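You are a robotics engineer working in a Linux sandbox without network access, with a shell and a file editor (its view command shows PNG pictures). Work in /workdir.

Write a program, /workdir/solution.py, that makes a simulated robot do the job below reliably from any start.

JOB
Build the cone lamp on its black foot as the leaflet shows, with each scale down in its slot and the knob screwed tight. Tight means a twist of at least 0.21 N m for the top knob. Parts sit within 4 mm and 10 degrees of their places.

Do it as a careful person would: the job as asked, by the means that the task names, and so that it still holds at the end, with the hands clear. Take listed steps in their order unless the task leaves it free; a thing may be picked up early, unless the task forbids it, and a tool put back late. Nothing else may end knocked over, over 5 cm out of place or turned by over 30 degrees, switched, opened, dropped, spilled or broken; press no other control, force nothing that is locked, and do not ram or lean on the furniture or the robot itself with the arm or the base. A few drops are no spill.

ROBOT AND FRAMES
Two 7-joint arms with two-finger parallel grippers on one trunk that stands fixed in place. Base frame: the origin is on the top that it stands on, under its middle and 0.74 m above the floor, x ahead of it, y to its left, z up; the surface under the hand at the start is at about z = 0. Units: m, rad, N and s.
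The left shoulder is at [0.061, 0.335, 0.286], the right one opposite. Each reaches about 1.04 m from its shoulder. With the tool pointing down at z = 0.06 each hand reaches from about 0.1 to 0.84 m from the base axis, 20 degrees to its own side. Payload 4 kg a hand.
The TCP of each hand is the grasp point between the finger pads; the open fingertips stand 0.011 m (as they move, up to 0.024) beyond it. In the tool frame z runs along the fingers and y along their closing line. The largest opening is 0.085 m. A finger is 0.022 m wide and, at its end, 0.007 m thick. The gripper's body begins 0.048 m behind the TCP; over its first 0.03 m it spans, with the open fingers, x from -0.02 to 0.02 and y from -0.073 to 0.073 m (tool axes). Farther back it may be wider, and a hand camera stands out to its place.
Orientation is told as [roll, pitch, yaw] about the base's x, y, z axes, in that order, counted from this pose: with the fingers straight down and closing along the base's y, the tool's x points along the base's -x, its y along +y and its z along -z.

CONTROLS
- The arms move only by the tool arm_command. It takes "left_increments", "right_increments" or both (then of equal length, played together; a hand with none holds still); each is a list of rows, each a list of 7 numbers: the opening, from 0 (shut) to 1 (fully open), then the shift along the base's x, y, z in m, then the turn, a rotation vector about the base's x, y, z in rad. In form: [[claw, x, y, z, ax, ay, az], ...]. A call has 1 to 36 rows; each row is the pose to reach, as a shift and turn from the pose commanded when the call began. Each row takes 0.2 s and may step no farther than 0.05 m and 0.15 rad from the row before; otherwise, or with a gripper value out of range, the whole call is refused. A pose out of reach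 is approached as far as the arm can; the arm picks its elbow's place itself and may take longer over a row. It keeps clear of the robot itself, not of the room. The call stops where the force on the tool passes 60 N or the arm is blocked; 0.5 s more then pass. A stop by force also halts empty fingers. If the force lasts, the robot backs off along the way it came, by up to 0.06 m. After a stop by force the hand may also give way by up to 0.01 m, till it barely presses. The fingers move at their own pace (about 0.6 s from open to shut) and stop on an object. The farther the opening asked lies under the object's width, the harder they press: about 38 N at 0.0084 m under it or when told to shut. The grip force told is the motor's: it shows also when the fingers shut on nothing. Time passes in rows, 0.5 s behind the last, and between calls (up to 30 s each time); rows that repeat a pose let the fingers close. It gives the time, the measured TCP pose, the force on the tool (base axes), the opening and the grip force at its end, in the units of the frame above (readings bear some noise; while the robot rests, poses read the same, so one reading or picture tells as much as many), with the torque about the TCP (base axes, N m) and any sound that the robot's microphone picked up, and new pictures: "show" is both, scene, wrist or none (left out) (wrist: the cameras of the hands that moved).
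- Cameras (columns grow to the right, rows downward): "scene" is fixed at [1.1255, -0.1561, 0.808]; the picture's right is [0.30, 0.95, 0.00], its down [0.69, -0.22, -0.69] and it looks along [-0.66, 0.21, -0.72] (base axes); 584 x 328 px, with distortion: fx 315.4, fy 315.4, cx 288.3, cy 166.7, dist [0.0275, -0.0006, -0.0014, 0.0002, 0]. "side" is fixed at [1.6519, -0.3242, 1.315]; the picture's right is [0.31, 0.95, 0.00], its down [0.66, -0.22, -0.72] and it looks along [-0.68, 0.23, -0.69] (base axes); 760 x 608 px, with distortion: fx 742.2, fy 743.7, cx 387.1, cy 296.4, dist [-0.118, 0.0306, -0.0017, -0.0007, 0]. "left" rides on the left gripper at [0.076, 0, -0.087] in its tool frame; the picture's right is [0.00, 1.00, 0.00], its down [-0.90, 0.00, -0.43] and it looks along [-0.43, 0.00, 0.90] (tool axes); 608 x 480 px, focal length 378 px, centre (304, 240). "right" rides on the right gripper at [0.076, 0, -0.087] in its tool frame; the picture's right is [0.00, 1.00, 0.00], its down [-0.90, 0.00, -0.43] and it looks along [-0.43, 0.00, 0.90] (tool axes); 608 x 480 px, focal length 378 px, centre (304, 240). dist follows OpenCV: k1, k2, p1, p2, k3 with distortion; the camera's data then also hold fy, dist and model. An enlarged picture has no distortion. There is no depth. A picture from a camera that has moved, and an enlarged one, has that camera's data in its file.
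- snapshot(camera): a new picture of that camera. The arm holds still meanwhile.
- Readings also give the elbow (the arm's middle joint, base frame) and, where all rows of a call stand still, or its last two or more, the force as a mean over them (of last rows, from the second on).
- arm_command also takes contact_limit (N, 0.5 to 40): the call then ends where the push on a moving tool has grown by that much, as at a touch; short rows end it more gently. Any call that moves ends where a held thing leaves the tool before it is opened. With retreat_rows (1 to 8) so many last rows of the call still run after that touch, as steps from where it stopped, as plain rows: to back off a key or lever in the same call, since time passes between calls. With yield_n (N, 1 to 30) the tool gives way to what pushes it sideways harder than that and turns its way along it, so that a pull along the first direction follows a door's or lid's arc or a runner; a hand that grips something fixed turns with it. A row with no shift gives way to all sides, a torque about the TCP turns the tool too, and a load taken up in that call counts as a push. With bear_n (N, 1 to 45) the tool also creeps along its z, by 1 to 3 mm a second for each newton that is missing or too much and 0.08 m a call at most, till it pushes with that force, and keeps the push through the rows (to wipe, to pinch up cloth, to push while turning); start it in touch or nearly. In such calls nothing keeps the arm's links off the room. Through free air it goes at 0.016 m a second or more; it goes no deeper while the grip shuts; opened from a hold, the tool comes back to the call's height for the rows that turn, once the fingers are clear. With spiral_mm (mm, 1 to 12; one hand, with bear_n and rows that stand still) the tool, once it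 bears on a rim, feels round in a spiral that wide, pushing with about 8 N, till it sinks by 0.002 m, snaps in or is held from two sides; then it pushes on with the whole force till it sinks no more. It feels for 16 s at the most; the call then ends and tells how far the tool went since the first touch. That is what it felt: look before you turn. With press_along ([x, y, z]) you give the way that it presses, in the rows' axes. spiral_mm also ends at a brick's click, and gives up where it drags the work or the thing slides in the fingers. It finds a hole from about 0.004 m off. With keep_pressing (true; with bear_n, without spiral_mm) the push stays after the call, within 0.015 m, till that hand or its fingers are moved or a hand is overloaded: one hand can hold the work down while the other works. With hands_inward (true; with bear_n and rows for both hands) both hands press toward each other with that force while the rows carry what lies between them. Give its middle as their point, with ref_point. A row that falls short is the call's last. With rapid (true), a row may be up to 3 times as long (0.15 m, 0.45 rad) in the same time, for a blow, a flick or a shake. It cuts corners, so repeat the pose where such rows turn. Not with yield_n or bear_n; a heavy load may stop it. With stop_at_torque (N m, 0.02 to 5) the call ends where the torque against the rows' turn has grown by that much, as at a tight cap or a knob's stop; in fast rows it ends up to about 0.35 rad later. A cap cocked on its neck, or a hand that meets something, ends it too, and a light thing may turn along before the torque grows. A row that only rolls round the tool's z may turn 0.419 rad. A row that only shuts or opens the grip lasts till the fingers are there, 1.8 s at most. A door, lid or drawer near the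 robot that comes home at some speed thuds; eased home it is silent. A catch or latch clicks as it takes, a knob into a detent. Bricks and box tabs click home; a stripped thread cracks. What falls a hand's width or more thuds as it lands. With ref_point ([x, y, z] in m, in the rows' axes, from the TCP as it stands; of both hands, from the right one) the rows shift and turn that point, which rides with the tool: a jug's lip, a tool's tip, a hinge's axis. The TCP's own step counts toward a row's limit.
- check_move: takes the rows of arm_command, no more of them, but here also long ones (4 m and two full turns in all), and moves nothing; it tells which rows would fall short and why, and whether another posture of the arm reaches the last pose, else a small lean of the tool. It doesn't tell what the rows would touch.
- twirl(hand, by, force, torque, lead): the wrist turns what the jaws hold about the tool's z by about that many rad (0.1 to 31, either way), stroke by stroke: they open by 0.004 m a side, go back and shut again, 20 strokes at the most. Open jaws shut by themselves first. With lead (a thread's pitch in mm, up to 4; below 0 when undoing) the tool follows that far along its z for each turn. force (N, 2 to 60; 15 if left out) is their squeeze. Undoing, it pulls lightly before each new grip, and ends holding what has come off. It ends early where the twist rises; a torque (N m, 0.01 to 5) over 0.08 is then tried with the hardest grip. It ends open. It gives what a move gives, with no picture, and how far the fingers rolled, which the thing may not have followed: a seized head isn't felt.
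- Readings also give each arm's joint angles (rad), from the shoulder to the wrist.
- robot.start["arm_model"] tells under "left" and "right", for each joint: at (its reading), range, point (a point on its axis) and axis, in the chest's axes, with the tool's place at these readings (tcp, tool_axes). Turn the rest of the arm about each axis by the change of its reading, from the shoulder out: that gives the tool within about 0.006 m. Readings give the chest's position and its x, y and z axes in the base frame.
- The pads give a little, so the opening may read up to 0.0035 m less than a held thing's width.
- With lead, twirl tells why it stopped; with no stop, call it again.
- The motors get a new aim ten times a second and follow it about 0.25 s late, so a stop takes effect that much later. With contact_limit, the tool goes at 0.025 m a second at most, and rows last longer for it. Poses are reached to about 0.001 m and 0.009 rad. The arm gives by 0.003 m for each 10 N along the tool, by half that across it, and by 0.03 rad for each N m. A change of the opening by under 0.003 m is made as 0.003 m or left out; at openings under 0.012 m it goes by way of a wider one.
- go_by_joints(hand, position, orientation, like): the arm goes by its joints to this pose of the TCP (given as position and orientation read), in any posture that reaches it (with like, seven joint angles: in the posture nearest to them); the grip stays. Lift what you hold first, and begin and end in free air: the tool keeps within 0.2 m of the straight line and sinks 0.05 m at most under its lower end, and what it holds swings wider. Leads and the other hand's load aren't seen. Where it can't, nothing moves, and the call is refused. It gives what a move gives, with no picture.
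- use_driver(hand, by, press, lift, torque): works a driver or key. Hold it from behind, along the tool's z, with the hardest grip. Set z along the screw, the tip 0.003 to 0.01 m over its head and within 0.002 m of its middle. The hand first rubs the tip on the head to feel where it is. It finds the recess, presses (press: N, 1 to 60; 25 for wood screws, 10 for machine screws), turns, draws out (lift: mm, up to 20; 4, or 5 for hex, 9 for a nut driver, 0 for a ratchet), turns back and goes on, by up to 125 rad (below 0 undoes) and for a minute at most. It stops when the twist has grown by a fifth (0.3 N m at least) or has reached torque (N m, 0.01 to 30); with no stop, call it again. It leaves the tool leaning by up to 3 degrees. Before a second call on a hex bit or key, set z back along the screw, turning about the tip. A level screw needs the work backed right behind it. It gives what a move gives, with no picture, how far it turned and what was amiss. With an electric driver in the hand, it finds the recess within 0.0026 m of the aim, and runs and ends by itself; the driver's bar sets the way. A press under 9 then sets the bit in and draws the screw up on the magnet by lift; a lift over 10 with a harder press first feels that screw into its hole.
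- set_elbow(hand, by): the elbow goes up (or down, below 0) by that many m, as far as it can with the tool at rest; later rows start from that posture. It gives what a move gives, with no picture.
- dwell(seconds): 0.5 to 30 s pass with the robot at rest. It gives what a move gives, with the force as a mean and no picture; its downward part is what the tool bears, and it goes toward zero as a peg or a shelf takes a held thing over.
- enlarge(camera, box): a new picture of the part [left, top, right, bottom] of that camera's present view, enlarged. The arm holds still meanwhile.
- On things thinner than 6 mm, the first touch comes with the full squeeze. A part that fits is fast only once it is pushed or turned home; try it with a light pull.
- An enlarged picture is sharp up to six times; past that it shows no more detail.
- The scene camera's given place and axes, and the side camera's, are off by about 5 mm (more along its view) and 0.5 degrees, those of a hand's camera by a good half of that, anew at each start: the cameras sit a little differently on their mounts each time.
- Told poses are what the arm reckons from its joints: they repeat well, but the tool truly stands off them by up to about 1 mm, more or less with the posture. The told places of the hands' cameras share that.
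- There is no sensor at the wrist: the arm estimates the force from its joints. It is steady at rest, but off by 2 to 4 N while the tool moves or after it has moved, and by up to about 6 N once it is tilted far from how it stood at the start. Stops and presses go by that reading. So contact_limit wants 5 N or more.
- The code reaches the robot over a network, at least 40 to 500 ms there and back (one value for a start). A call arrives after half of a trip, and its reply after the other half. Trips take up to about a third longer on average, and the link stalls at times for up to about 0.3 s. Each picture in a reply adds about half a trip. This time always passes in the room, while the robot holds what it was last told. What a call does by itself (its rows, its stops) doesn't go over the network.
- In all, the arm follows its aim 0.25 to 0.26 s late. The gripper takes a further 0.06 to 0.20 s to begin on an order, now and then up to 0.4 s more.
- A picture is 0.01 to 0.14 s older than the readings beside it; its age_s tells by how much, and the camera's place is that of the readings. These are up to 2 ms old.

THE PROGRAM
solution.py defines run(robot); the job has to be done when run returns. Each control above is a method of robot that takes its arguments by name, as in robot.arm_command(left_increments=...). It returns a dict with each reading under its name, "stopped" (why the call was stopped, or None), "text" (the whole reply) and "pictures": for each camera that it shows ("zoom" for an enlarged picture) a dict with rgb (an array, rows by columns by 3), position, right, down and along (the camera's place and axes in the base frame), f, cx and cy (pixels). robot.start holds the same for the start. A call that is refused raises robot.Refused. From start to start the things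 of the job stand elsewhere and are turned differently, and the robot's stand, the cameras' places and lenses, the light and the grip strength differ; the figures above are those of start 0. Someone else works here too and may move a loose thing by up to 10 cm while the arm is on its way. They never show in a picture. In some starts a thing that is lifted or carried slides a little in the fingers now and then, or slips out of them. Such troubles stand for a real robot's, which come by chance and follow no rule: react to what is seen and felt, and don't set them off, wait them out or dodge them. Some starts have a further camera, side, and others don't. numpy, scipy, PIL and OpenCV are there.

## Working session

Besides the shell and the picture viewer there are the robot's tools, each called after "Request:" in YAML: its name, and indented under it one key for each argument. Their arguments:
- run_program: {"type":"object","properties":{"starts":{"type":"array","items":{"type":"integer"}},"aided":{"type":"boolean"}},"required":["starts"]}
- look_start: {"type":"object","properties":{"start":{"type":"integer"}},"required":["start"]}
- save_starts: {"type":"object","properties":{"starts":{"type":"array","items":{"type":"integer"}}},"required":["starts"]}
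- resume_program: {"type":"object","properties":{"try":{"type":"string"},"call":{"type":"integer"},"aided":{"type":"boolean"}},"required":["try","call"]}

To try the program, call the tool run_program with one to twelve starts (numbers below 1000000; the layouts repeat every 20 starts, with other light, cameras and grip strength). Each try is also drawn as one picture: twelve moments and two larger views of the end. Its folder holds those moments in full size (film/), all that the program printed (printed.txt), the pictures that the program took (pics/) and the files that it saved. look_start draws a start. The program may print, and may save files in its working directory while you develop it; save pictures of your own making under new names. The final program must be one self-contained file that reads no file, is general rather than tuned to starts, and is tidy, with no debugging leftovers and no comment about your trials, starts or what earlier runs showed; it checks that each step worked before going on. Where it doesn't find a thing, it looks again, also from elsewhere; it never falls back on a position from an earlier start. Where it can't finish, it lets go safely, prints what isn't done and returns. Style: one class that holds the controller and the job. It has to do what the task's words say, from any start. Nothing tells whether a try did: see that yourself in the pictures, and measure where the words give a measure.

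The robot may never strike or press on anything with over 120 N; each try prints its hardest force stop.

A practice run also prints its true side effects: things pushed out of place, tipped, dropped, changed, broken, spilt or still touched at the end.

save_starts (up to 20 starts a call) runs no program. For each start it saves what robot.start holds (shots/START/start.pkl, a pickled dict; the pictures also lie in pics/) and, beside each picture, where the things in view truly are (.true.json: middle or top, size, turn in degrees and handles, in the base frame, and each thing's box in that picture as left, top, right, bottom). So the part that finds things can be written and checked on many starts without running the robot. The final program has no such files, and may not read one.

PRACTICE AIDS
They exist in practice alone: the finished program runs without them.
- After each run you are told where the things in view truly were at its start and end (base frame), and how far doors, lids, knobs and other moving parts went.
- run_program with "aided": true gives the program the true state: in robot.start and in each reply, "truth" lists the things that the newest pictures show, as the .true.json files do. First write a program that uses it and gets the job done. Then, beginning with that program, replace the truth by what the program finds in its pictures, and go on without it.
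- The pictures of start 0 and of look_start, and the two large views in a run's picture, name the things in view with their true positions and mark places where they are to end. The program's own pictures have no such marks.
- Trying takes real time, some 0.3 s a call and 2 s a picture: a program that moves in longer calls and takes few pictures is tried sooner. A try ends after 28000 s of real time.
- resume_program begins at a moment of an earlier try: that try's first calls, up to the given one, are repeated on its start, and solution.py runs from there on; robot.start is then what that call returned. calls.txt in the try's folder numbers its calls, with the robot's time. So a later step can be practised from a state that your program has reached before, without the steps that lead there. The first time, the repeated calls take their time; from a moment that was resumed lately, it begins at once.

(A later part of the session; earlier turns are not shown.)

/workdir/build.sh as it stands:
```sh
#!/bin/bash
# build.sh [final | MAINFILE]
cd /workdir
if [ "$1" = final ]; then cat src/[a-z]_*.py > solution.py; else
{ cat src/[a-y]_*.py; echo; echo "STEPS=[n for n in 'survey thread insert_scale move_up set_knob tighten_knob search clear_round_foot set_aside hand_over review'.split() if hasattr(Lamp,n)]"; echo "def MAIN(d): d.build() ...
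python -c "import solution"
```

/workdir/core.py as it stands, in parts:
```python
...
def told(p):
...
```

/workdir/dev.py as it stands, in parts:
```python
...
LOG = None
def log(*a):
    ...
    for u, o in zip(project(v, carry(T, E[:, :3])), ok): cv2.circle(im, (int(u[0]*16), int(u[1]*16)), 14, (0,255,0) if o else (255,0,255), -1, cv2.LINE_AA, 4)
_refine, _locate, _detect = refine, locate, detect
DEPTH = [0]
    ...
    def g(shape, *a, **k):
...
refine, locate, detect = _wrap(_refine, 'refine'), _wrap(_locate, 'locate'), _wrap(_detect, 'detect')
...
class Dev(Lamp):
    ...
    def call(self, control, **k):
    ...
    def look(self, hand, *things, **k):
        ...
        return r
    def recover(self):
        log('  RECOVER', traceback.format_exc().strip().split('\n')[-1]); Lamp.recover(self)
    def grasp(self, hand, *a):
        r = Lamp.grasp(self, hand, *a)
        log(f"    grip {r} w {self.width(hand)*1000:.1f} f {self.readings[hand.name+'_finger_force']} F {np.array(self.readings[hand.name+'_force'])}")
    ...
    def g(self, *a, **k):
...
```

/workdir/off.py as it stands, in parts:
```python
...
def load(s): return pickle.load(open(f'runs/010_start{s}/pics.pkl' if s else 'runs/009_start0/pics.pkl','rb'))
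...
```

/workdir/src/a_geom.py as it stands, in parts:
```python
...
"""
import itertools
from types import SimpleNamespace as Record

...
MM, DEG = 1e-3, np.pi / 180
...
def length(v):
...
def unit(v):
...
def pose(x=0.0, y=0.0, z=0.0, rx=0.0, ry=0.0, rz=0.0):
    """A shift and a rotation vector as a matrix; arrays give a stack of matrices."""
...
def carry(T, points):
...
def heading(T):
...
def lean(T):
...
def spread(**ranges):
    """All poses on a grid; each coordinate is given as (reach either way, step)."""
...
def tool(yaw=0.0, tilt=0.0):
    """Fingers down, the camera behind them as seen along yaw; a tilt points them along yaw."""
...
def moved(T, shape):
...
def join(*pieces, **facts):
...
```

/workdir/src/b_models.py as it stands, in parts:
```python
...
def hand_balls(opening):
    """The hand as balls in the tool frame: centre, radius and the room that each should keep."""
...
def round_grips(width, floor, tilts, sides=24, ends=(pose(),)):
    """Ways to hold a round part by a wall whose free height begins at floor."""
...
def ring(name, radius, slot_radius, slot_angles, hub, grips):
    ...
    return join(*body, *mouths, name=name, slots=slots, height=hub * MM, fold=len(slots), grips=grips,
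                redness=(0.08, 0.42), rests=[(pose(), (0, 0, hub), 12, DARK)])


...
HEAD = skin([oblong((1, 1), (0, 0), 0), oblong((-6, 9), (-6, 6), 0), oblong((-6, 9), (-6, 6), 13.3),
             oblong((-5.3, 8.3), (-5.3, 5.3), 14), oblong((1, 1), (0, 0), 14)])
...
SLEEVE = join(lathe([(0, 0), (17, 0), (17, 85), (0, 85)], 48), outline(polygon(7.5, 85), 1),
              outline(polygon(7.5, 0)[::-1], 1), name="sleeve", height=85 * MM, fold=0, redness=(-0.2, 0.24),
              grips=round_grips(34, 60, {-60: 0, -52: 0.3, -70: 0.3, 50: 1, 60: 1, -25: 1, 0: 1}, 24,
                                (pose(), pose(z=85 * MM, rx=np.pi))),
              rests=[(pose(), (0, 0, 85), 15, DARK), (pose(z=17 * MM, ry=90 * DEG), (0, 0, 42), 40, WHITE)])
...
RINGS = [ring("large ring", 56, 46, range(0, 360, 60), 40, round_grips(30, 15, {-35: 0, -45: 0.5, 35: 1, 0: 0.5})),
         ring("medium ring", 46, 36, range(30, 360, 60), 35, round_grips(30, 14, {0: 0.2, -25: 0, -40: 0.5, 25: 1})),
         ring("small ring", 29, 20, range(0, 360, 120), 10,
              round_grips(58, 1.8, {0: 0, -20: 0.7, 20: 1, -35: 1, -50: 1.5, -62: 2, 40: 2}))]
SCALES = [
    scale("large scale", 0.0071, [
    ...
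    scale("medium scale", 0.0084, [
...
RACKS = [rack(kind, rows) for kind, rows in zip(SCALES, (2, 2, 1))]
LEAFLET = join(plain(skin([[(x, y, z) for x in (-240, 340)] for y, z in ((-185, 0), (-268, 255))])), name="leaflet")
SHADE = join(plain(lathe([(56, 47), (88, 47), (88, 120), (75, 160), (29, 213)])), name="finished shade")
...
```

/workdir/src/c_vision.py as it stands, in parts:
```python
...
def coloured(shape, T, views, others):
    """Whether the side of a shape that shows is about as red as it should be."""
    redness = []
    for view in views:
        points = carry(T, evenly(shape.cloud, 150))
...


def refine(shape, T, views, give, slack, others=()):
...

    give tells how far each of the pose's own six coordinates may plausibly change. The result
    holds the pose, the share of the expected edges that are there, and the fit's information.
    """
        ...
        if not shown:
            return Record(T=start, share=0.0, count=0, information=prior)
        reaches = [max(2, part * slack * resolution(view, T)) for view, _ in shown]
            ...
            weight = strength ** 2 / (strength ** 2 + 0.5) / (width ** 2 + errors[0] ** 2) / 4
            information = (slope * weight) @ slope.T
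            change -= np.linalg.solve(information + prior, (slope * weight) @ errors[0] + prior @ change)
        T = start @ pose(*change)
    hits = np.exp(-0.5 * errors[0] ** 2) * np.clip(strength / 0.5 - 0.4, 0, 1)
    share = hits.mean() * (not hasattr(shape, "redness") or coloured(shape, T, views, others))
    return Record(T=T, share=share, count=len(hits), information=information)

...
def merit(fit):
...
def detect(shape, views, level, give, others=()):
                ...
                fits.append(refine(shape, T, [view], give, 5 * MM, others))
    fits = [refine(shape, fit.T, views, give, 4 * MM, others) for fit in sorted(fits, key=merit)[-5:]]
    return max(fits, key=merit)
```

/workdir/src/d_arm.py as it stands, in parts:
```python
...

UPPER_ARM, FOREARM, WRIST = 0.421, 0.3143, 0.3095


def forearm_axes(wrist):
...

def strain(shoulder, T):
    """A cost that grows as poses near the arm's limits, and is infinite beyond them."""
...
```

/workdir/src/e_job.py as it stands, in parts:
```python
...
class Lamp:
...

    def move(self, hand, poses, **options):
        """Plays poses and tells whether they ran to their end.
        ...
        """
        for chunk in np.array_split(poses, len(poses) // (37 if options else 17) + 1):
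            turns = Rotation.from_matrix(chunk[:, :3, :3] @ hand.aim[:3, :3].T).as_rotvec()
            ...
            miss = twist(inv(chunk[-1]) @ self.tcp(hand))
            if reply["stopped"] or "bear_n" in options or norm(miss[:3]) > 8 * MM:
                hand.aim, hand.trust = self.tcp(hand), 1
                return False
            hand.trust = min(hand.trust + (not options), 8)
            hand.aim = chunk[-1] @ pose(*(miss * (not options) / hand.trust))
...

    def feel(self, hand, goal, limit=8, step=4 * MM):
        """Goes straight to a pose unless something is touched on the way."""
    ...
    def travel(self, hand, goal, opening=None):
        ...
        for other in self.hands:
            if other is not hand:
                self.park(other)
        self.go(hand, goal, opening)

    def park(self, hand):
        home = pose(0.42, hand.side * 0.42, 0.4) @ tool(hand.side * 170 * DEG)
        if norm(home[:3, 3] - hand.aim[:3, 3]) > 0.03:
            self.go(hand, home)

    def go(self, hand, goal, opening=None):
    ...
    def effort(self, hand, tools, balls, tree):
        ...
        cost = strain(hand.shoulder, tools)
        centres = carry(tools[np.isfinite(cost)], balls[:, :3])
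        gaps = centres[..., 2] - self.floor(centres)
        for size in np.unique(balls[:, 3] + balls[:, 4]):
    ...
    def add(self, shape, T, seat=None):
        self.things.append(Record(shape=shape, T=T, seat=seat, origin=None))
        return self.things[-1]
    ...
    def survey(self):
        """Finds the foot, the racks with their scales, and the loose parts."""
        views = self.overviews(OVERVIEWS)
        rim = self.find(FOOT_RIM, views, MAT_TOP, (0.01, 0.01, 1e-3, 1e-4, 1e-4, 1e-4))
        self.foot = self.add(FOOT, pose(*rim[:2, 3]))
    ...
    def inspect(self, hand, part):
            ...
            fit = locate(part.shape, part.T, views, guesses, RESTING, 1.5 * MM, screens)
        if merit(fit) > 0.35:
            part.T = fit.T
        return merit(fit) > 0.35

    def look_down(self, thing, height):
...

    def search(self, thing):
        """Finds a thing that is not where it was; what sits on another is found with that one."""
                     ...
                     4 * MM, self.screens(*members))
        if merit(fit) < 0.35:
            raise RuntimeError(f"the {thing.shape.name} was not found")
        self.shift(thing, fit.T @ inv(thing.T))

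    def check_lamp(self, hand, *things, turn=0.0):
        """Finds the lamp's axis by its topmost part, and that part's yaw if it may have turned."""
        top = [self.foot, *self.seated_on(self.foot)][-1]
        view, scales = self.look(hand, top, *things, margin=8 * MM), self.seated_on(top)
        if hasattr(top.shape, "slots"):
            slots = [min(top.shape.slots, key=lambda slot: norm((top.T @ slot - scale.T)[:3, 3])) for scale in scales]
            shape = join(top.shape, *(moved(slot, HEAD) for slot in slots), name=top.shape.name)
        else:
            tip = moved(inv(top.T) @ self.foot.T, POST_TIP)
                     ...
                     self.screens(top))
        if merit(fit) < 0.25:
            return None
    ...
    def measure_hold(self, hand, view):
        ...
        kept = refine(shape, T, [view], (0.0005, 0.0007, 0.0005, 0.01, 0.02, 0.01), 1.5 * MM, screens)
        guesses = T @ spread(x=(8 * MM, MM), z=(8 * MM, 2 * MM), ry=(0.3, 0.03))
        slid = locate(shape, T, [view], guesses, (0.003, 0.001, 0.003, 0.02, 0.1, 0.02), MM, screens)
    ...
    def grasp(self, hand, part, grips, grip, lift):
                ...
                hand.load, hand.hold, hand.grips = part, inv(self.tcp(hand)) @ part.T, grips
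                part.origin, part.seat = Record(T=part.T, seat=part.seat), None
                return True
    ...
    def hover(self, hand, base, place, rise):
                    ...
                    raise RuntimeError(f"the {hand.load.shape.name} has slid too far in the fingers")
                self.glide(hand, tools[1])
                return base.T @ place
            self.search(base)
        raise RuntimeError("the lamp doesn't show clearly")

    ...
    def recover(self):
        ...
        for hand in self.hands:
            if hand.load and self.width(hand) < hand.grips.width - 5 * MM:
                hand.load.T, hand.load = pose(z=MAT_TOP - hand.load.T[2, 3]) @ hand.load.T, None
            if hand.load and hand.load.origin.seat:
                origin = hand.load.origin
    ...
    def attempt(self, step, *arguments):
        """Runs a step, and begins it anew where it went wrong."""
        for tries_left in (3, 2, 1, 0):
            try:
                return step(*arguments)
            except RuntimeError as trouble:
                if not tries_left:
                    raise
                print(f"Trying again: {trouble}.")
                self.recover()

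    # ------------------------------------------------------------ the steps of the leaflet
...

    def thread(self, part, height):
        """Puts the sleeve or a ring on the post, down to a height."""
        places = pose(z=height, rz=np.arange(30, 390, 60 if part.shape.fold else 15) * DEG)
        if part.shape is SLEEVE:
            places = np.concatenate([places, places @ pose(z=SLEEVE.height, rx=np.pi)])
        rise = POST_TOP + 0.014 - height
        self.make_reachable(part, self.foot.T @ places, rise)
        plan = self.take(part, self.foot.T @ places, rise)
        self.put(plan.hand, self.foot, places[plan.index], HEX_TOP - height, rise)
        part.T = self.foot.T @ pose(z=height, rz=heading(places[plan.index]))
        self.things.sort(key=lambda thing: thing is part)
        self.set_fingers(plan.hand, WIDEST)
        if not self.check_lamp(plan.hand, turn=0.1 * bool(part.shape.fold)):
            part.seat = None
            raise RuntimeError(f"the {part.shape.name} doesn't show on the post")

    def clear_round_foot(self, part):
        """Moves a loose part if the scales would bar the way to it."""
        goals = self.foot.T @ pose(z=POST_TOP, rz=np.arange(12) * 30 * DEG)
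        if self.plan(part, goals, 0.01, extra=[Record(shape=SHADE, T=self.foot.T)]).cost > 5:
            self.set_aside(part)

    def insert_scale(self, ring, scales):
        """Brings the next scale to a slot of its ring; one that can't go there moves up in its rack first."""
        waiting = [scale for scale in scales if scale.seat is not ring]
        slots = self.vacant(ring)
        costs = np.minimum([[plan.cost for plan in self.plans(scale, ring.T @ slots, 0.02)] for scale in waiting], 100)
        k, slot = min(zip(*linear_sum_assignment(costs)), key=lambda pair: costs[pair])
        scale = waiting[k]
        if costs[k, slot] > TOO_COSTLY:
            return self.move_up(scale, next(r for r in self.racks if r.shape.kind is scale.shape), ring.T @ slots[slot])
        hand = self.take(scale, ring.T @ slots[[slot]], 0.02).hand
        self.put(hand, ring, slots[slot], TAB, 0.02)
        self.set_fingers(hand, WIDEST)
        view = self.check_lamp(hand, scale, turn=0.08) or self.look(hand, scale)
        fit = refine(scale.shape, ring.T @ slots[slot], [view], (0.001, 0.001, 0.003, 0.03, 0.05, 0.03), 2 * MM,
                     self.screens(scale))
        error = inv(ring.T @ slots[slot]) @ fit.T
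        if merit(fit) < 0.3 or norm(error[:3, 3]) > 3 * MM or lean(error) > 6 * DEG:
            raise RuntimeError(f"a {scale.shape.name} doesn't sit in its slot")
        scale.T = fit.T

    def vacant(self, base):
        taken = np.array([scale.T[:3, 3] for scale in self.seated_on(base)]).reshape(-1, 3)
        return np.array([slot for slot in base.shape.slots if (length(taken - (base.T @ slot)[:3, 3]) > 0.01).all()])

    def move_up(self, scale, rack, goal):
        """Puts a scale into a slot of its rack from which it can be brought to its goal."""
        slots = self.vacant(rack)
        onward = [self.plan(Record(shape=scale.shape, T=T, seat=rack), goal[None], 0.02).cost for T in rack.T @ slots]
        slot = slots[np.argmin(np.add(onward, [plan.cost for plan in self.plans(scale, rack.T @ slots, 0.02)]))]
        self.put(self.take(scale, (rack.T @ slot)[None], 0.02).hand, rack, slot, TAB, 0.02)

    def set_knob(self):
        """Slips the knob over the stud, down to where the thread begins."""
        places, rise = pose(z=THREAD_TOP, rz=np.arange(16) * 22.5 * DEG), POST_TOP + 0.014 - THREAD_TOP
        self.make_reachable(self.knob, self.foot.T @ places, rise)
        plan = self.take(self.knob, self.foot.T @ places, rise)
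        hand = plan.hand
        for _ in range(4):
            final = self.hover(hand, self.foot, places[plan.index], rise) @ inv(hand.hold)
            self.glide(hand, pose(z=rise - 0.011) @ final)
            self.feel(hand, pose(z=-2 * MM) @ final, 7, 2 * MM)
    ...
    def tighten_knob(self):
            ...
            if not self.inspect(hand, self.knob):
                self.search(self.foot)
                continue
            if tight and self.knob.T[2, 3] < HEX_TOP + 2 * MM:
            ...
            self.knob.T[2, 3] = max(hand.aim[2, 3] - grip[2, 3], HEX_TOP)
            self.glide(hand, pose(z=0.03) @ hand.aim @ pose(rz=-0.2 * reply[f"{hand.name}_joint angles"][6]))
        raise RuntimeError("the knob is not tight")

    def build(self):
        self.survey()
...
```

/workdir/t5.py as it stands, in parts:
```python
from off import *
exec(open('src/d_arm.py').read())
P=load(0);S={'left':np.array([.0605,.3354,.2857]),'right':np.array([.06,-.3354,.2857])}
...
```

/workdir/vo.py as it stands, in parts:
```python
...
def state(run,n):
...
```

View /workdir/v/a.png

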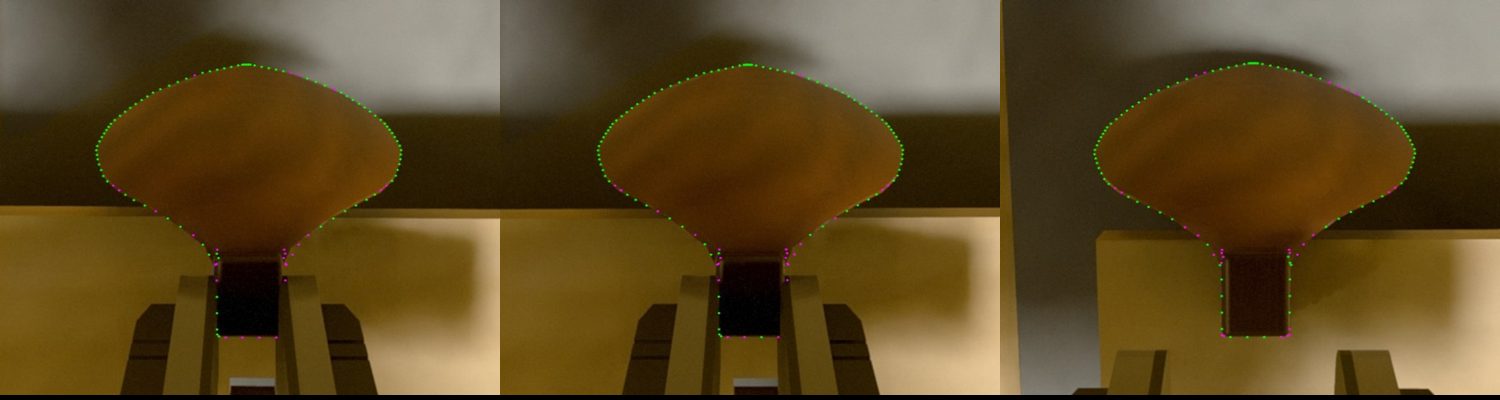

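```bash
cd /workdir && cp -r src src_024 && python - <<'EOF'
import re
def sub(path, old, new, n=1):
    s=open(path).read(); assert s.count(old)>=1, (path, old); assert n==0 or s.count(old)==n, (path, old, s.count(old)); open(path,'w').write(s.replace(old,new))
B,C,D,E='src/b_models.py','src/c_vision.py','src/d_arm.py','src/e_job.py'
sub(B,"redness=(0.08, 0.42)","redness=(0.0, 0.55)")
sub(B,"redness=(-0.2, 0.24)","redness=(-0.2, 0.35)")
sub(B,"for y, z in ((-185, 0), (-268, 255))])","for y, z in ((-185, 0), (-262, 295), (-335, 295))])")
sub(C,'''    share = hits.mean() * (not hasattr(shape, "redness") or coloured(shape, T, views, others))
    return Record(T=T, share=share, count=len(hits), information=information)''','''    return Record(T=T, share=hits.mean(), count=len(hits))''')
sub(C,"return Record(T=start, share=0.0, count=0, information=prior)","return Record(T=start, share=0.0, count=0)")
sub(C,"holds the pose, the share of the expected edges that are there, and the fit's information.","holds the pose, the number of edge samples that should show and the share of them that do.")
sub(C,'''            information = (slope * weight) @ slope.T
            change -= np.linalg.solve(information + prior, (slope * weight) @ errors[0] + prior @ change)''','''            change -= np.linalg.solve((slope * weight) @ slope.T + prior, (slope * weight) @ errors[0] + prior @ change)''')
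sub(C,'''    redness = []
    for view in views:''','''    if not hasattr(shape, "redness"):
        return True
    redness = []
    for view in views:''')
sub(C,'''    fits = [refine(shape, fit.T, views, give, 4 * MM, others) for fit in sorted(fits, key=merit)[-5:]]
    return max(fits, key=merit)''','''    likely = (fit for fit in sorted(fits, key=merit, reverse=True) if coloured(shape, fit.T, views, others))
    fits = [refine(shape, fit.T, views, give, 4 * MM, others) for fit in itertools.islice(likely, 5)]
    return max(fits, key=merit, default=Record(T=pose(), share=0.0, count=0))''')
sub(D,'''def strain(shoulder, T):''','''def arm_points(shoulder, T):
    """For tool poses: five points along the upper arm and the forearm."""
    wrist = T[..., :3, 3] - WRIST * T[..., :3, 2]
    elbow = wrist - FOREARM * forearm_axes(posture(shoulder, T)[..., :3])[..., :3, 2]
    return np.stack([elbow + part * (end - elbow)
                     for end, part in ((shoulder, 0.6), (shoulder, 0.4), (shoulder, 0.2), (wrist, 0), (wrist, 0.4))], -2)


def strain(shoulder, T):''')
sub(D,"UPPER_ARM, FOREARM, WRIST = 0.421, 0.3143, 0.3095","UPPER_ARM, FOREARM, WRIST = 0.421, 0.3143, 0.3095\nARM_BALLS = np.tile([0, 0, 0, 0.05, 0.04], (5, 1))\nELBOW_UP = [0, 0.2, 0, 1.4, 0, 1.6, 0.4]")
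sub(E,'''        centres = carry(tools[np.isfinite(cost)], balls[:, :3])
''','''        tools = tools[np.isfinite(cost)]
        centres = np.concatenate([carry(tools, balls[:, :3]), arm_points(hand.shoulder, tools)], 1)
        balls = np.vstack([balls, ARM_BALLS])
''')
sub(E,'''        for chunk in np.array_split(poses, len(poses) // (37 if options else 17) + 1):''','''        poses = np.concatenate([line(a, b, 0.041, 0.125) for a, b in zip([hand.aim, *poses], poses)])
        for chunk in np.array_split(poses, len(poses) // (37 if options else 17) + 1):''')
sub(E,'''            if reply["stopped"] or "bear_n" in options or norm(miss[:3]) > 8 * MM:
                hand.aim, hand.trust = self.tcp(hand), 1
                return False
''','''            if hand.load and ("left the tool" in (reply["stopped"] or "")
                              or self.width(hand) < hand.grips.width - 6 * MM):
                self.lose(hand)
            if reply["stopped"] or "bear_n" in options or norm(miss[:3]) > 8 * MM:
                hand.aim, hand.trust = self.tcp(hand), 1
                return False
''')
sub(E,'''    def feel(self, hand, goal, limit=8, step=4 * MM):''','''    def lose(self, hand):
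        """Notes that the load has slipped out, and where it has most likely come to rest."""
        part, hand.load, hand.aim, hand.trust = hand.load, None, self.tcp(hand), 1
        below = [home for home in (part.origin, part.target) if home and norm((home.T - part.T)[:2, 3]) < 0.02]
        part.T, part.seat = (below[0].T, below[0].seat) if below else (pose(z=MAT_TOP - part.T[2, 3]) @ part.T, None)
        raise RuntimeError(f"the {part.shape.name} slipped out of the fingers")

    def feel(self, hand, goal, limit=8, step=4 * MM):''')
sub(E,'''            if other is not hand:
                self.park(other)
        self.go(hand, goal, opening)

    def park(self, hand):
        home = pose(0.42, hand.side * 0.42, 0.4) @ tool(hand.side * 170 * DEG)
        if norm(home[:3, 3] - hand.aim[:3, 3]) > 0.03:
            self.go(hand, home)
''','''            if other is not hand or (not hand.load and abs(self.joints(hand)[2]) > 0.8):
                self.park(other)
        self.go(hand, goal, opening)

    def park(self, hand):
        """Takes a hand out of the way, and sets its elbow upright if that has swung aside."""
        home = pose(0.42, hand.side * 0.42, 0.4) @ tool(hand.side * 170 * DEG)
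        if norm(home[:3, 3] - hand.aim[:3, 3]) > 0.03:
            self.go(hand, home)
        if abs(self.joints(hand)[2]) > 0.4:
            with contextlib.suppress(self.robot.Refused):
                self.call("go_by_joints", hand=hand.name, position=list(self.readings[f"{hand.name}_position"]),
                          orientation=list(self.readings[f"{hand.name}_orientation"]), like=ELBOW_UP)
                hand.aim, hand.trust = self.tcp(hand), 1
''')
sub('src/a_geom.py',"import itertools\n","import contextlib\nimport itertools\n")
sub(E,'''    def move(self, hand, poses, **options):''','''    def joints(self, hand):
        return self.readings[f"{hand.name}_joint angles"]

    def move(self, hand, poses, **options):''')
sub(E,'''        views = self.overviews(OVERVIEWS)
''','''        self.things = []
        for hand in self.hands:
            self.park(hand)
        views = self.overviews(OVERVIEWS)
''')
sub(E,'''Record(shape=shape, T=T, seat=seat, origin=None))''','''Record(shape=shape, T=T, seat=seat, origin=None, target=None,
                                  slots=np.array(getattr(shape, "slots", []))))''')
sub(E,'''        if merit(fit) > 0.35:
            part.T = fit.T
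        return merit(fit) > 0.35
''','''        if merit(fit) < 0.35:
            return False
        part.T = fit.T
        if part.seat and hasattr(part.seat.shape, "kind") and lean(fit.T) < 2 * DEG:
            slot = inv(part.seat.T) @ fit.T
            part.seat.slots[self.slot_of(part)] = pose(*slot[:2, 3], rz=heading(slot))
        return True

    @staticmethod
    def slot_of(scale):
        return length((scale.seat.T @ scale.seat.slots - scale.T)[:, :3, 3]).argmin()
''')
s=open(E).read()
a=s.index("    def search(self, thing):"); b=s.index("    def check_lamp(")
s=s[:a]+'''    def search(self, part):
        """Finds a part that is not where it was: on the thing that it sat on, or else loose."""
        if not (part.seat and self.follow(part.seat)):
            part.seat = None
            part.T = self.find(part.shape, [self.look_down(part, 0.42)], MAT_TOP / 2, RESTING, part)

    def follow(self, stand):
        """Finds the foot or a rack anew, with all that sits on it, and tells whether it has moved."""
        while stand.seat:
            stand = stand.seat
        members = [stand, *self.seated_on(stand)]
        members += [scale for member in members[1:] for scale in self.seated_on(member)]
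        whole = join(*(moved(inv(stand.T) @ member.T, member.shape) for member in members), name=stand.shape.name)
        guesses = stand.T @ spread(x=(0.11, 5 * MM), y=(0.11, 5 * MM), rz=(0.5, 0.05))
        fit = locate(whole, stand.T, [self.look_down(stand, 0.52)], guesses, (0.01, 0.01, 1e-4, 1e-4, 1e-4, 0.05),
                     4 * MM, self.screens(*members))
        if merit(fit) < 0.35:
            raise RuntimeError(f"the {stand.shape.name} was not found")
        change = inv(stand.T) @ fit.T
        self.shift(stand, fit.T @ inv(stand.T))
        return norm(change[:2, 3]) + 0.1 * abs(heading(change)) > 3 * MM

'''+s[b:]
open(E,'w').write(s)
sub(E,'''            slots = [min(top.shape.slots, key=lambda slot: norm((top.T @ slot - scale.T)[:3, 3])) for scale in scales]
            shape = join(top.shape, *(moved(slot, HEAD) for slot in slots), name=top.shape.name)''','''            heads = (moved(top.slots[self.slot_of(scale)], HEAD) for scale in scales)
            shape = join(top.shape, *heads, name=top.shape.name)''')
sub(E,"if merit(fit) < 0.25:","if merit(fit) < 0.18:")
sub(E,"guesses = T @ spread(x=(8 * MM, MM), z=(8 * MM, 2 * MM), ry=(0.3, 0.03))","sunk = pose(z=np.array([0, -8, -16]) * MM)[:, None] @ T\n        guesses = (sunk @ spread(x=(6 * MM, MM), z=(6 * MM, 2 * MM), ry=(0.3, 0.03))).reshape(-1, 4, 4)")
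sub(E,"part.origin, part.seat = Record(T=part.T, seat=part.seat), None","part.origin, part.target, part.seat = Record(T=part.T, seat=part.seat), None, None")
sub(E,'''                self.glide(hand, tools[1])
                return base.T @ place
            self.search(base)''','''                self.glide(hand, tools[1])
                hand.load.target = Record(T=base.T @ place, seat=base)
                return base.T @ place
            self.follow(base)''')
sub(E,'''            if hand.load and self.width(hand) < hand.grips.width - 5 * MM:
                hand.load.T, hand.load = pose(z=MAT_TOP - hand.load.T[2, 3]) @ hand.load.T, None
''','')
sub(E,'''        for tries_left in (3, 2, 1, 0):
            try:
                return step(*arguments)
            except RuntimeError as trouble:
                if not tries_left:
                    raise
                print(f"Trying again: {trouble}.")
                self.recover()
''','''        for tries_left in range(4, -1, -1):
            try:
                self.recover()
                return step(*arguments)
            except (RuntimeError, self.robot.Refused) as trouble:
                if not tries_left:
                    raise
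                print(f"Trying again: {trouble}.")
''')
s=open(E).read()
a=s.index("    def thread(self"); b=s.index("    def clear_round_foot(")
s=s[:a]+'''    def thread(self, part, height):
        """Puts the sleeve or a ring on the post, down to a height."""
        places = pose(z=height, rz=np.arange(30, 390, 60 if part.shape.fold else 15) * DEG)
        if part.shape is SLEEVE:
            places = np.concatenate([places, places @ pose(z=SLEEVE.height, rx=np.pi)])
        if part.seat is not self.foot:
            rise = POST_TOP + 0.014 - height
            self.make_reachable(part, self.foot.T @ places, rise)
            plan = self.take(part, self.foot.T @ places, rise)
            self.put(plan.hand, self.foot, places[plan.index], HEX_TOP - height, rise)
        part.T = pose(*self.foot.T[:2, 3], height, rz=heading(part.T))
        self.things.sort(key=lambda thing: thing is part)
        hand = self.nearest_hand(part)
        self.set_fingers(hand, WIDEST)
        if not self.check_lamp(hand, turn=0.1 * bool(part.shape.fold)):
            part.seat = None
            raise RuntimeError(f"the {part.shape.name} doesn't show on the post")

    def nearest_hand(self, thing):
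        return min(self.hands, key=lambda hand: norm((hand.aim - thing.T)[:3, 3]))

'''+s[b:]
a=s.index("    def insert_scale(self"); b=s.index("    def move_up(")
s=s[:a]+'''    def insert_scale(self, ring, scales):
        """Brings the next scale to a slot of its ring; one that can't go there moves up in its rack first."""
        waiting = [scale for scale in scales if not scale.seat] or [s for s in scales if s.seat is not ring]
        slots = self.vacant(ring)
        if not waiting:
            return
        costs = np.minimum([[plan.cost for plan in self.plans(scale, ring.T @ slots, 0.02)] for scale in waiting], 100)
        k, slot = min(zip(*linear_sum_assignment(costs)), key=lambda pair: costs[pair])
        scale = waiting[k]
        if costs[k, slot] > TOO_COSTLY:
            return self.move_up(scale, next(r for r in self.racks if r.shape.kind is scale.shape), ring.T @ slots[slot])
        hand = self.take(scale, ring.T @ slots[[slot]], 0.02).hand
        self.put(hand, ring, slots[slot], TAB, 0.02)
        self.set_fingers(hand, WIDEST)
        if not self.confirm(scale, self.check_lamp(hand, scale, turn=0.08) or self.look(hand, scale)):
            raise RuntimeError(f"a {scale.shape.name} doesn't sit in its slot")

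    def confirm(self, scale, view):
        """Tells whether a scale shows down in its slot; if it doesn't, it counts as loose."""
        slot = scale.seat.T @ scale.seat.slots[self.slot_of(scale)]
        fit = refine(scale.shape, slot, [view], (0.001, 0.001, 0.003, 0.03, 0.05, 0.03), 2 * MM, self.screens(scale))
        error = inv(slot) @ fit.T
        scale.T = fit.T
        if merit(fit) < 0.3 or norm(error[:3, 3]) > 3 * MM or lean(error) > 6 * DEG:
            scale.seat = None
        return bool(scale.seat)

    def review(self, ring):
        """Looks at a full ring from above, and tells whether all its scales sit in their slots."""
        hand, scales = self.nearest_hand(ring), self.seated_on(ring)
        self.station(hand, *ring.T[:2, 3], 0.42, hand.side * 135)
        if not self.check_lamp(hand, turn=0.08):
            self.follow(ring)
        view = self.look(hand, *scales)
        return all([self.confirm(scale, view) for scale in scales])

    def fill(self, tier):
        """Brings scales to a ring until all its slots are seen to hold one."""
        ring, scales = self.rings[tier], self.scales[tier]
        for _ in range(3 * len(scales) + 3):
            if len(self.vacant(ring)):
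                self.attempt(self.insert_scale, ring, scales)
            elif self.attempt(self.review, ring):
                return
        raise RuntimeError(f"not all {scales[0].shape.name}s sit in their slots")

    def vacant(self, base):
        return np.delete(base.slots, [self.slot_of(scale) for scale in self.seated_on(base)], axis=0)

'''+s[b:]
a=s.index("    def build(self")
s=s[:a]+'''    def stack(self, tier):
        """Puts a ring on the post; the first one makes room round the foot for its scales."""
        height = FOOT_TOP + SLEEVE.height + sum(shape.height for shape in RINGS[:tier])
        self.attempt(self.thread, self.rings[tier], height)
        for part in (*self.rings[1:], self.knob) if tier == 0 else ():
            self.attempt(self.clear_round_foot, part)

    def build(self):
        """Does the job; where it can't go on, it lets go and tells what is left."""
        steps = [("finding the parts", lambda: self.attempt(self.survey)),
                 ("the sleeve", lambda: self.attempt(self.thread, self.sleeve, FOOT_TOP))]
        for tier, (plate, kind) in enumerate(zip(RINGS, SCALES)):
            steps += [(f"the {plate.name}", partial(self.stack, tier)), (f"the {kind.name}s", partial(self.fill, tier))]
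        steps += [("the knob", partial(self.attempt, self.set_knob)),
                  ("tightening the knob", partial(self.attempt, self.tighten_knob))]
        try:
            while steps:
                steps[0][1]()
                steps.pop(0)
            print("The lamp is built and the knob is tight.")
        except (RuntimeError, self.robot.Refused) as trouble:
            print(f"Stopping: {trouble}. Not done: {', '.join(name for name, _ in steps)}.")
        self.withdraw()

    def withdraw(self):
        """Leaves both hands empty and clear of everything."""
        for hand in self.hands:
            with contextlib.suppress(RuntimeError, self.robot.Refused):
                self.recover()
            with contextlib.suppress(RuntimeError, self.robot.Refused):
                if hand.load:
                    self.lay_down(hand)
                self.park(hand)

    def lay_down(self, hand):
        """Lowers the load on to a free piece of the mat however it is held, and lets go."""
        place = self.free_places(hand.load)[0]
        over = pose(*(place - hand.load.T)[:2, 3]) @ hand.aim
        over[2, 3] += MAT_TOP + 0.03 - carry(hand.load.T, hand.load.shape.cloud)[:, 2].min()
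        self.travel(hand, over)
        self.feel(hand, pose(z=-0.06) @ over)
        self.release(hand, None)
'''
open(E,'w').write(s)
sub('src/a_geom.py',"from types import","from functools import partial\nfrom types import")
sub(E,'''pose(rz=-0.2 * reply[f"{hand.name}_joint angles"][6]))''','''pose(rz=-0.2 * hand.side * self.joints(hand)[6]))''')
sub(E,'''                self.search(self.foot)
''','''                self.follow(self.foot)
''')
sub('dev.py','''    def recover(self):
        log('  RECOVER', traceback.format_exc().strip().split('\\n')[-1]); Lamp.recover(self)
''','')
sub('dev.py',"_refine, _locate, _detect = refine, locate, detect","""import builtins
def print(*a, **k):
    builtins.print(*a, **k)
    if 'file' not in k and LOG: log('  SAY', *a)
_refine, _locate, _detect = refine, locate, detect""")
sub('build.sh',"search clear_round_foot","search follow clear_round_foot")
EOF
./build.sh && cat t3.py | head -40
```

```text
from off import *
import time
MO=pickle.load(open('mounts.pkl','rb'));ims=[]
for s in map(int,sys.argv[1:]):
    P=load(s);t=time.time();vs=[hview(P[n],MO[s,P[n]['hand']]) for n in('o0','o1','o2','o3left','o3right')]
    tr={}
    for f in glob.glob(f'shots/{s}/pics/*.true.json'):
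        for x in json.load(open(f))['things']: tr[x['name'].replace('lamp ','').replace('light ','')]=x
    im=[v.rgb.copy() for v in vs[:2]];o=[];line=f'{s}:'
    for i,sh in enumerate([*RACKS,*RINGS[:2],SLEEVE,RINGS[2],KNOB]):
        sc=i<3
        f=detect(sh,vs,RACK_TOP if sc else 0.005,(.01,.01,.003,.005,.005,.1) if sc else (.01,.01,.005,.07,.07,.2),o)
        err=f.T[:3,3]*1000 if sc else carry(f.T,[[0,0,sh.height/2]])[0]*1000-(np.array(tr[sh.name]['centre'])*1000 if sh.name in tr else 0)
        line+=f' {err.round().astype(int)} {round(lean(f.T)/DEG)} {f.share:.2f}|'
        for v,i in zip(vs,im): draw(v,sh,f.T,i,r=8,others=o)
        o.append(carry(f.T,sh.faces))
    ims+=im;print(line,round(time.time()-t))
sheet(ims[:4],2)
```

```bash
cd /workdir && cat > t7.py <<'EOF'
from vo import *
import time,re
for s in map(int,sys.argv[1:]):
    run=f'024_start{s}/'[:-1]
    d0=[x for x in glob.glob('/workdir/runs/024_start*') if x.endswith(f'start{s}')][0]
    def VV(n):
        d=pickle.load(open(d0+f'/v{n}.pkl','rb'));v=Record(**d);v.slopes={}
        v.root=cv2.GaussianBlur(np.sqrt(v.rgb.astype(np.float32)+8),(0,0),0.8);return v
    class U(pickle.Unpickler):
        def persistent_load(s,i): return ALL[i]
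    f=sorted(glob.glob(d0+'/state*.pkl'),key=lambda p:int(p.split('state')[-1][:-4]))[0]
    L=Lamp.__new__(Lamp); L.__dict__.update(U(open(f,'rb')).load())
    vs=[VV(n) for n in (1,2,3,9,15)]
    for v in vs: v.T=v.told@L.hands[v.hand=='right'].mount
    parts=[*L.rings,L.sleeve,L.knob]; line=f'{s}:'; t=time.time()
    for i,p in enumerate(parts):
        f=detect(p.shape,vs,MAT_TOP/2,RESTING,L.screens(*parts[i:]))
        c=lambda T:carry(T,[[0,0,p.shape.height/2]])[0]
        line+=f' {norm(c(f.T)-c(p.T))*1000:.1f} m{merit(f):.2f} |'
    print(line,round(time.time()-t))
EOF
python t7.py 1 2 3 4 5 8 & python t7.py 9 11 12 13 16; wait
cat > t8.py <<'EOF'
from vo import *
import time
d=state('024_start13',107)
p=d.rings[1+1]; print(where(p.T))
t=time.time()
pl=d.plan(p,d.free_places(p),0.03); print(pl.cost,pl.hand.name,180-lean(p.T@pl.grip)/DEG,pl.lift,time.time()-t, posture(pl.hand.shoulder,p.T@pl.grip), arm_points(pl.hand.shoulder,p.T@pl.grip))
EOF
python t8.py
```

```text
9: 0.0 m0.89 | 0.0 m0.86 | 0.0 m0.89 | 0.0 m0.77 | 0.0 m0.71 | 4
11: 0.0 m0.79 | 0.0 m0.73 | 0.0 m0.77 | 0.0 m0.66 | 0.0 m0.69 | 4
12: 0.0 m0.81 | 0.0 m0.88 | 0.0 m0.89 | 0.0 m0.72 | 0.0 m0.72 | 3
13: 0.0 m0.89 | 0.0 m0.90 | 0.0 m0.87 | 0.0 m0.73 | 0.0 m0.67 | 3
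16: 0.0 m0.71 | 0.0 m0.85 | 0.0 m0.84 | 0.0 m0.70 | 0.0 m0.76 | 3
1: 0.0 m0.87 | 0.0 m0.83 | 0.0 m0.82 | 0.0 m0.63 | 0.0 m0.75 | 4
2: 0.0 m0.92 | 0.0 m0.90 | 0.0 m0.84 | 0.0 m0.74 | 0.0 m0.78 | 4
3: 0.0 m0.94 | 0.0 m0.92 | 0.0 m0.77 | 0.0 m0.82 | 30.4 m0.31 | 4
4: 0.0 m0.79 | 0.0 m0.82 | 0.0 m0.80 | 0.0 m0.73 | 0.0 m0.68 | 4
5: 0.0 m0.86 | 0.0 m0.84 | 0.0 m0.85 | 0.0 m0.64 | 0.0 m0.74 | 3
8: 0.0 m0.90 | 0.0 m0.85 | 0.0 m0.71 | 0.0 m0.71 | 0.0 m0.77 | 3
[409.7 123.8   8.5] yaw 113.4 lean 0.7
59.44958269561254 right 49.88829853684575 [ 0.06 -0.05  0.01] 0.39037537574768066 [ 0.52  0.63 -0.06  0.8   1.36 -2.38] [[ 0.2  -0.26  0.35]
 [ 0.26 -0.22  0.38]
 [ 0.33 -0.18  0.41]
 [ 0.4  -0.14  0.44]
 [ 0.48 -0.09  0.36]]
```

```bash
cd /workdir && python lg.py 024_start13 100 130 | head -30; cat > t8.py <<'EOF'
from vo import *
import time
d=state('024_start13',107)
p=d.rings[2]; print(where(d.kit), where(d.foot.T))
for t in d.things:
    if t.seat is None or t.seat is d.foot: print(t.shape.name, (inv(d.kit)@t.T)[:3,3].round(3))
grips=p.shape.grips; grasps=p.T@grips.tools; balls=hand_balls(grips.width+PLAY); ev=d.obstacles()
for h in d.hands:
  for name,lift in (('up',np.tile([0,0,.045],(len(grasps),1))),('back',-0.075*unit(grasps[:,:3,2]*(1,1,0))+(0,0,.012))):
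    e=np.array([d.effort(h,pose(*(k*lift).T)@grasps,balls,ev) for k in(0,.3,.6,1)])
    o=np.argsort(e.max(0))[:3]
    for i in o: print(h.name,name,e[:,i].round(1),'lean',round(180-lean(grasps[i])/DEG),'dir',grasps[i][:3,2].round(2))
EOF
python t8.py
```

```text
    feel #100 True off [0.2 0.5 1] F [2.2 1 1.9]
    feel #101 True off [0.1 0.6 1.8] F [0.4 -1 3.7]
    locate large ring v23 [0.3 0.4 -0.5 0 -0 3.3] share 0.96 n 384
clear_round_foot medium ring #107 t=199 cpu=15
   plan medium ring at [541.1 -173.3 10.1] yaw 15.1 lean 0.5: right cost 0.1 tool lean 25 lift [0 0 45] posture [0.6 0.9 -2.2]
clear_round_foot small ring #107 t=199 cpu=15
   plan small ring at [409.7 123.8 8.5] yaw 113.4 lean 0.7: left cost 78.2 tool lean 40 lift [74.4 -9.5 12] posture [-0.2 1.5 -0.2]
set_aside small ring #107 t=199 cpu=15
   plan small ring at [409.7 123.8 8.5] yaw 113.4 lean 0.7: right cost 4.4 tool lean 62 lift [59.9 -45.1 12] posture [0.9 1.5 -2.4]
   plan small ring at [409.7 123.8 8.5] yaw 113.4 lean 0.7: right cost 4.4 tool lean 62 lift [59.9 -45.1 12] posture [0.9 1.5 -2.4]
      #109 arm_command ['the right upper arm leant on something, up to 48 N', 'hardest press of base, trunk or arm so far: 47 N']
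    locate small ring v24 [-0.3 0.2 1.1 0.6 0.3 0.1] share 0.98 n 204
      #111 arm_command ['the right upper arm leant on something, up to 48 N', 'hardest press of base, trunk or arm so far: 48 N']
      #112 arm_command ['the right upper arm leant on something, up to 48 N', 'hardest press of base, trunk or arm so far: 48 N']
    feel #112 True off [-0 -0.2 -1.4] F [0.2 -0.8 0.4]
      #113 arm_command ['the right upper arm leant on something, up to 7 N', 'hardest press of base, trunk or arm so far: 48 N']
    grip True w 56.1 f 26.8 F [0.7 -1 0.3]
      #114 arm_command ['the right upper arm leant on something, up to 8 N', 'hardest press of base, trunk or arm so far: 48 N']
    feel #114 True off [-0 -0.3 -0.9] F [-1.2 -1.6 -0.7]
      #115 arm_command ['the right upper arm leant on something, up to 41 N', 'hardest press of base, trunk or arm so far: 48 N']
      #116 arm_command ['the right upper arm leant on something, up to 41 N', 'hardest press of base, trunk or arm so far: 48 N']
      #117 arm_command ['hardest press of base, trunk or arm so far: 48 N']
    refine held v25 [-0 -0.6 0.6 -0.1 -0.2 0.1] share 0.91 n 191
      #119 arm_command ['hardest press of base, trunk or arm so far: 48 N']
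      #120 arm_command ['hardest press of base, trunk or arm so far: 48 N']
    feel #120 True off [0 0.1 2.2] F [-2.5 -2.1 8.8]
      #121 arm_command ['hardest press of base, trunk or arm so far: 48 N']
      #122 arm_command ['hardest press of base, trunk or arm so far: 48 N']
      #123 arm_command ['hardest press of base, trunk or arm so far: 48 N']
    feel #123 True off [-0.3 -0.1 -1.2] F [-0.1 -1.5 0.5]
[466.7   0.3   0. ] yaw -44.9 lean 0.0 [438.3 -28.3   0. ] yaw -15.1 lean 0.0
foot [ 0.   -0.04  0.  ]
rack [0.33 0.   0.1 ]
rack [-0.33  0.    0.1 ]
rack [-0.19  0.    0.1 ]
leaflet [ 0. -0.  0.]
medium ring [ 0.17 -0.07  0.01]
small ring [-0.13  0.05  0.01]
knob [-0.13  0.23  0.03]
sleeve [ 0.   -0.04  0.03]
large ring [ 0.   -0.04  0.12]
left up [71.9 75.5 77.6 75.7] lean 21 dir [ 0.05  0.35 -0.94]
left up [71.7 68.6 79.5 75.1] lean 40 dir [-0.39  0.51 -0.77]
left up [71.9 76.4 79.8 75.7] lean 21 dir [ 0.05  0.35 -0.94]
left back [73.5 67.6  1.6 55.4] lean 61 dir [-0.69 -0.54 -0.48]
left back [72.6 75.   0.5  0.1] lean 40 dir [-0.63  0.08 -0.77]
left back [73.8 75.8 62.8  0. ] lean 39 dir [-0.58 -0.25 -0.77]
right up [56.1 55.2 64.8 70.8] lean 62 dir [-0.7   0.53 -0.47]
right up [72.  75.5 77.6 75.7] lean 21 dir [ 0.05  0.35 -0.94]
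right up [71.7 68.6 79.5 75.1] lean 40 dir [-0.39  0.51 -0.77]
right back [56.4  3.3  2.4  2.8] lean 50 dir [-0.61  0.46 -0.64]
right back [56.1 56.3 57.5 60.5] lean 62 dir [-0.7   0.53 -0.47]
right back [78.2  3.5  2.3 55.1] lean 40 dir [-0.51  0.39 -0.77]
```

```bash
cd /workdir && cat > t8.py <<'EOF'
from vo import *
import time
d=state('024_start13',107)
p=d.rings[2]
tilts=list(range(-70,-30,4))
grips=round_grips(58,1.8,{t:0 for t in tilts},72); grasps=p.T@grips.tools; ev=d.obstacles()
for play in (11,7):
  balls=hand_balls(grips.width+play*MM)
  for h in d.hands:
    lift=-0.075*unit(grasps[:,:3,2]*(1,1,0))+(0,0,.012)
    e=np.array([d.effort(h,pose(*(k*lift).T)@grasps,balls,ev) for k in(0,.3,.6,1)])
    o=np.argsort(e.max(0))[:5]
    for i in o:
        c=carry(grasps[i],balls[:,:3]); g=ev.query(c)[0]-balls[:,3]; k=np.argmin(g/balls[:,4])
        ga=ev.query(arm_points(h.shoulder,grasps[i]))[0].min()
        dk=inv(d.kit)[:3,:3]@grasps[i][:3,2]
        print(play,h.name,e[:,i].round(1),'lean',round(180-lean(grasps[i])/DEG),'kit az',round(np.arctan2(dk[1],dk[0])/DEG),'ball',(balls[k,:3]*1000).round(),'gap',round(g[k]*1000,1),'arm',round(ga*1000))
EOF
python t8.py; python - <<'EOF'
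import json,glob
for s in (13,17):
    for f in sorted(glob.glob(f'/workdir/shots/{s}/pics/*scene*.true.json')):
        for x in json.load(open(f))['things']:
            if 'ring' in x['name'] or 'leaf' in x['name']: print(s,x)
EOF
```

```text
11 left [62.6 62.6 61.3 58. ] lean 42 kit az -177 ball [  7.  50. -29.] gap -3.2 arm 189
11 left [66.6 63.3  1.1  0.9] lean 53 kit az -122 ball [ 10.  33. -58.] gap -5.6 arm 234
11 left [70.7 60.3 60.1 58.5] lean 38 kit az -178 ball [  7.  50. -29.] gap -6.0 arm 209
11 left [70.9 69.8 68.5  0.2] lean 41 kit az -122 ball [ 10.  33. -72.] gap -7.2 arm 259
11 left [71.3 68.8  0.3  0.6] lean 57 kit az -112 ball [ 10.  11. -58.] gap -7.4 arm 235
11 right [3.4 3.4 3.6 4.2] lean 54 kit az -172 ball [   0.    0. -130.] gap 2.6 arm 58
11 right [55.3  4.6  4.6 55.1] lean 62 kit az -177 ball [   0.    0. -170.] gap -0.4 arm 53
11 right [ 4.6  4.7 55.1 56.1] lean 58 kit az -172 ball [   0.    0. -130.] gap 4.8 arm 52
11 right [56.4  3.3  2.4  2.8] lean 50 kit az -172 ball [  7.  50. -29.] gap -0.8 arm 65
11 right [56.8 55.3 55.8 57.4] lean 54 kit az -167 ball [  7.  50. -29.] gap -1.0 arm 51
7 left [62.  62.6 61.3 58. ] lean 42 kit az -177 ball [  7.  48. -29.] gap -3.0 arm 189
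7 left [68.2 64.3  1.7  0.9] lean 53 kit az -122 ball [ 10.  32. -58.] gap -6.3 arm 234
7 left [70.1 60.3 60.1 58.3] lean 38 kit az -178 ball [  7.  48. -29.] gap -5.8 arm 209
7 left [70.8 69.6  0.3  0.6] lean 57 kit az -112 ball [ 10.  32. -72.] gap -7.2 arm 235
7 left [71.3 56.5 59.5 65.1] lean 65 kit az -97 ball [ 18.  18. -98.] gap -10.5 arm 232
7 right [3.4 3.4 3.6 4.2] lean 54 kit az -172 ball [   0.    0. -130.] gap 2.6 arm 58
7 right [55.3  4.6  4.6 55.1] lean 62 kit az -177 ball [   0.    0. -170.] gap -0.4 arm 53
7 right [56.   3.3  2.4  2.8] lean 50 kit az -172 ball [  7.  48. -29.] gap -0.6 arm 65
7 right [ 4.6  4.7 55.1 56.1] lean 58 kit az -172 ball [   0.    0. -130.] gap 4.8 arm 52
7 right [56.2 55.3 55.8 57.4] lean 54 kit az -167 ball [  7.  48. -29.] gap -0.7 arm 51
13 {'name': 'large lamp ring', 'centre': [0.651, -0.064, 0.029], 'size': [0.108, 0.108, 0.04], 'yaw': 135.0, 'tilt': 0, 'foot_top_z': [0.009, 0.049], 'box': [253, 214, 300, 250]}
13 {'name': 'medium lamp ring', 'centre': [0.541, -0.173, 0.027], 'size': [0.089, 0.089, 0.035], 'yaw': 135.0, 'tilt': 0, 'foot_top_z': [0.009, 0.044], 'box': [197, 210, 235, 240]}
13 {'name': 'small lamp ring', 'centre': [0.409, 0.124, 0.014], 'size': [0.056, 0.056, 0.01], 'yaw': 113.0, 'tilt': 0, 'foot_top_z': [0.009, 0.019], 'box': [273, 150, 292, 163]}
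17 {'name': 'large lamp ring', 'centre': [0.651, -0.064, 0.029], 'size': [0.108, 0.108, 0.04], 'yaw': 135.0, 'tilt': 0, 'foot_top_z': [0.009, 0.049], 'box': [214, 227, 260, 268]}
17 {'name': 'medium lamp ring', 'centre': [0.572, -0.165, 0.027], 'size': [0.089, 0.089, 0.035], 'yaw': -56.0, 'tilt': 0, 'foot_top_z': [0.009, 0.044], 'box': [183, 207, 220, 237]}
17 {'name': 'small lamp ring', 'centre': [0.329, 0.053, 0.014], 'size': [0.056, 0.056, 0.01], 'yaw': 64.0, 'tilt': 0, 'foot_top_z': [0.009, 0.019], 'box': [275, 153, 294, 168]}
```

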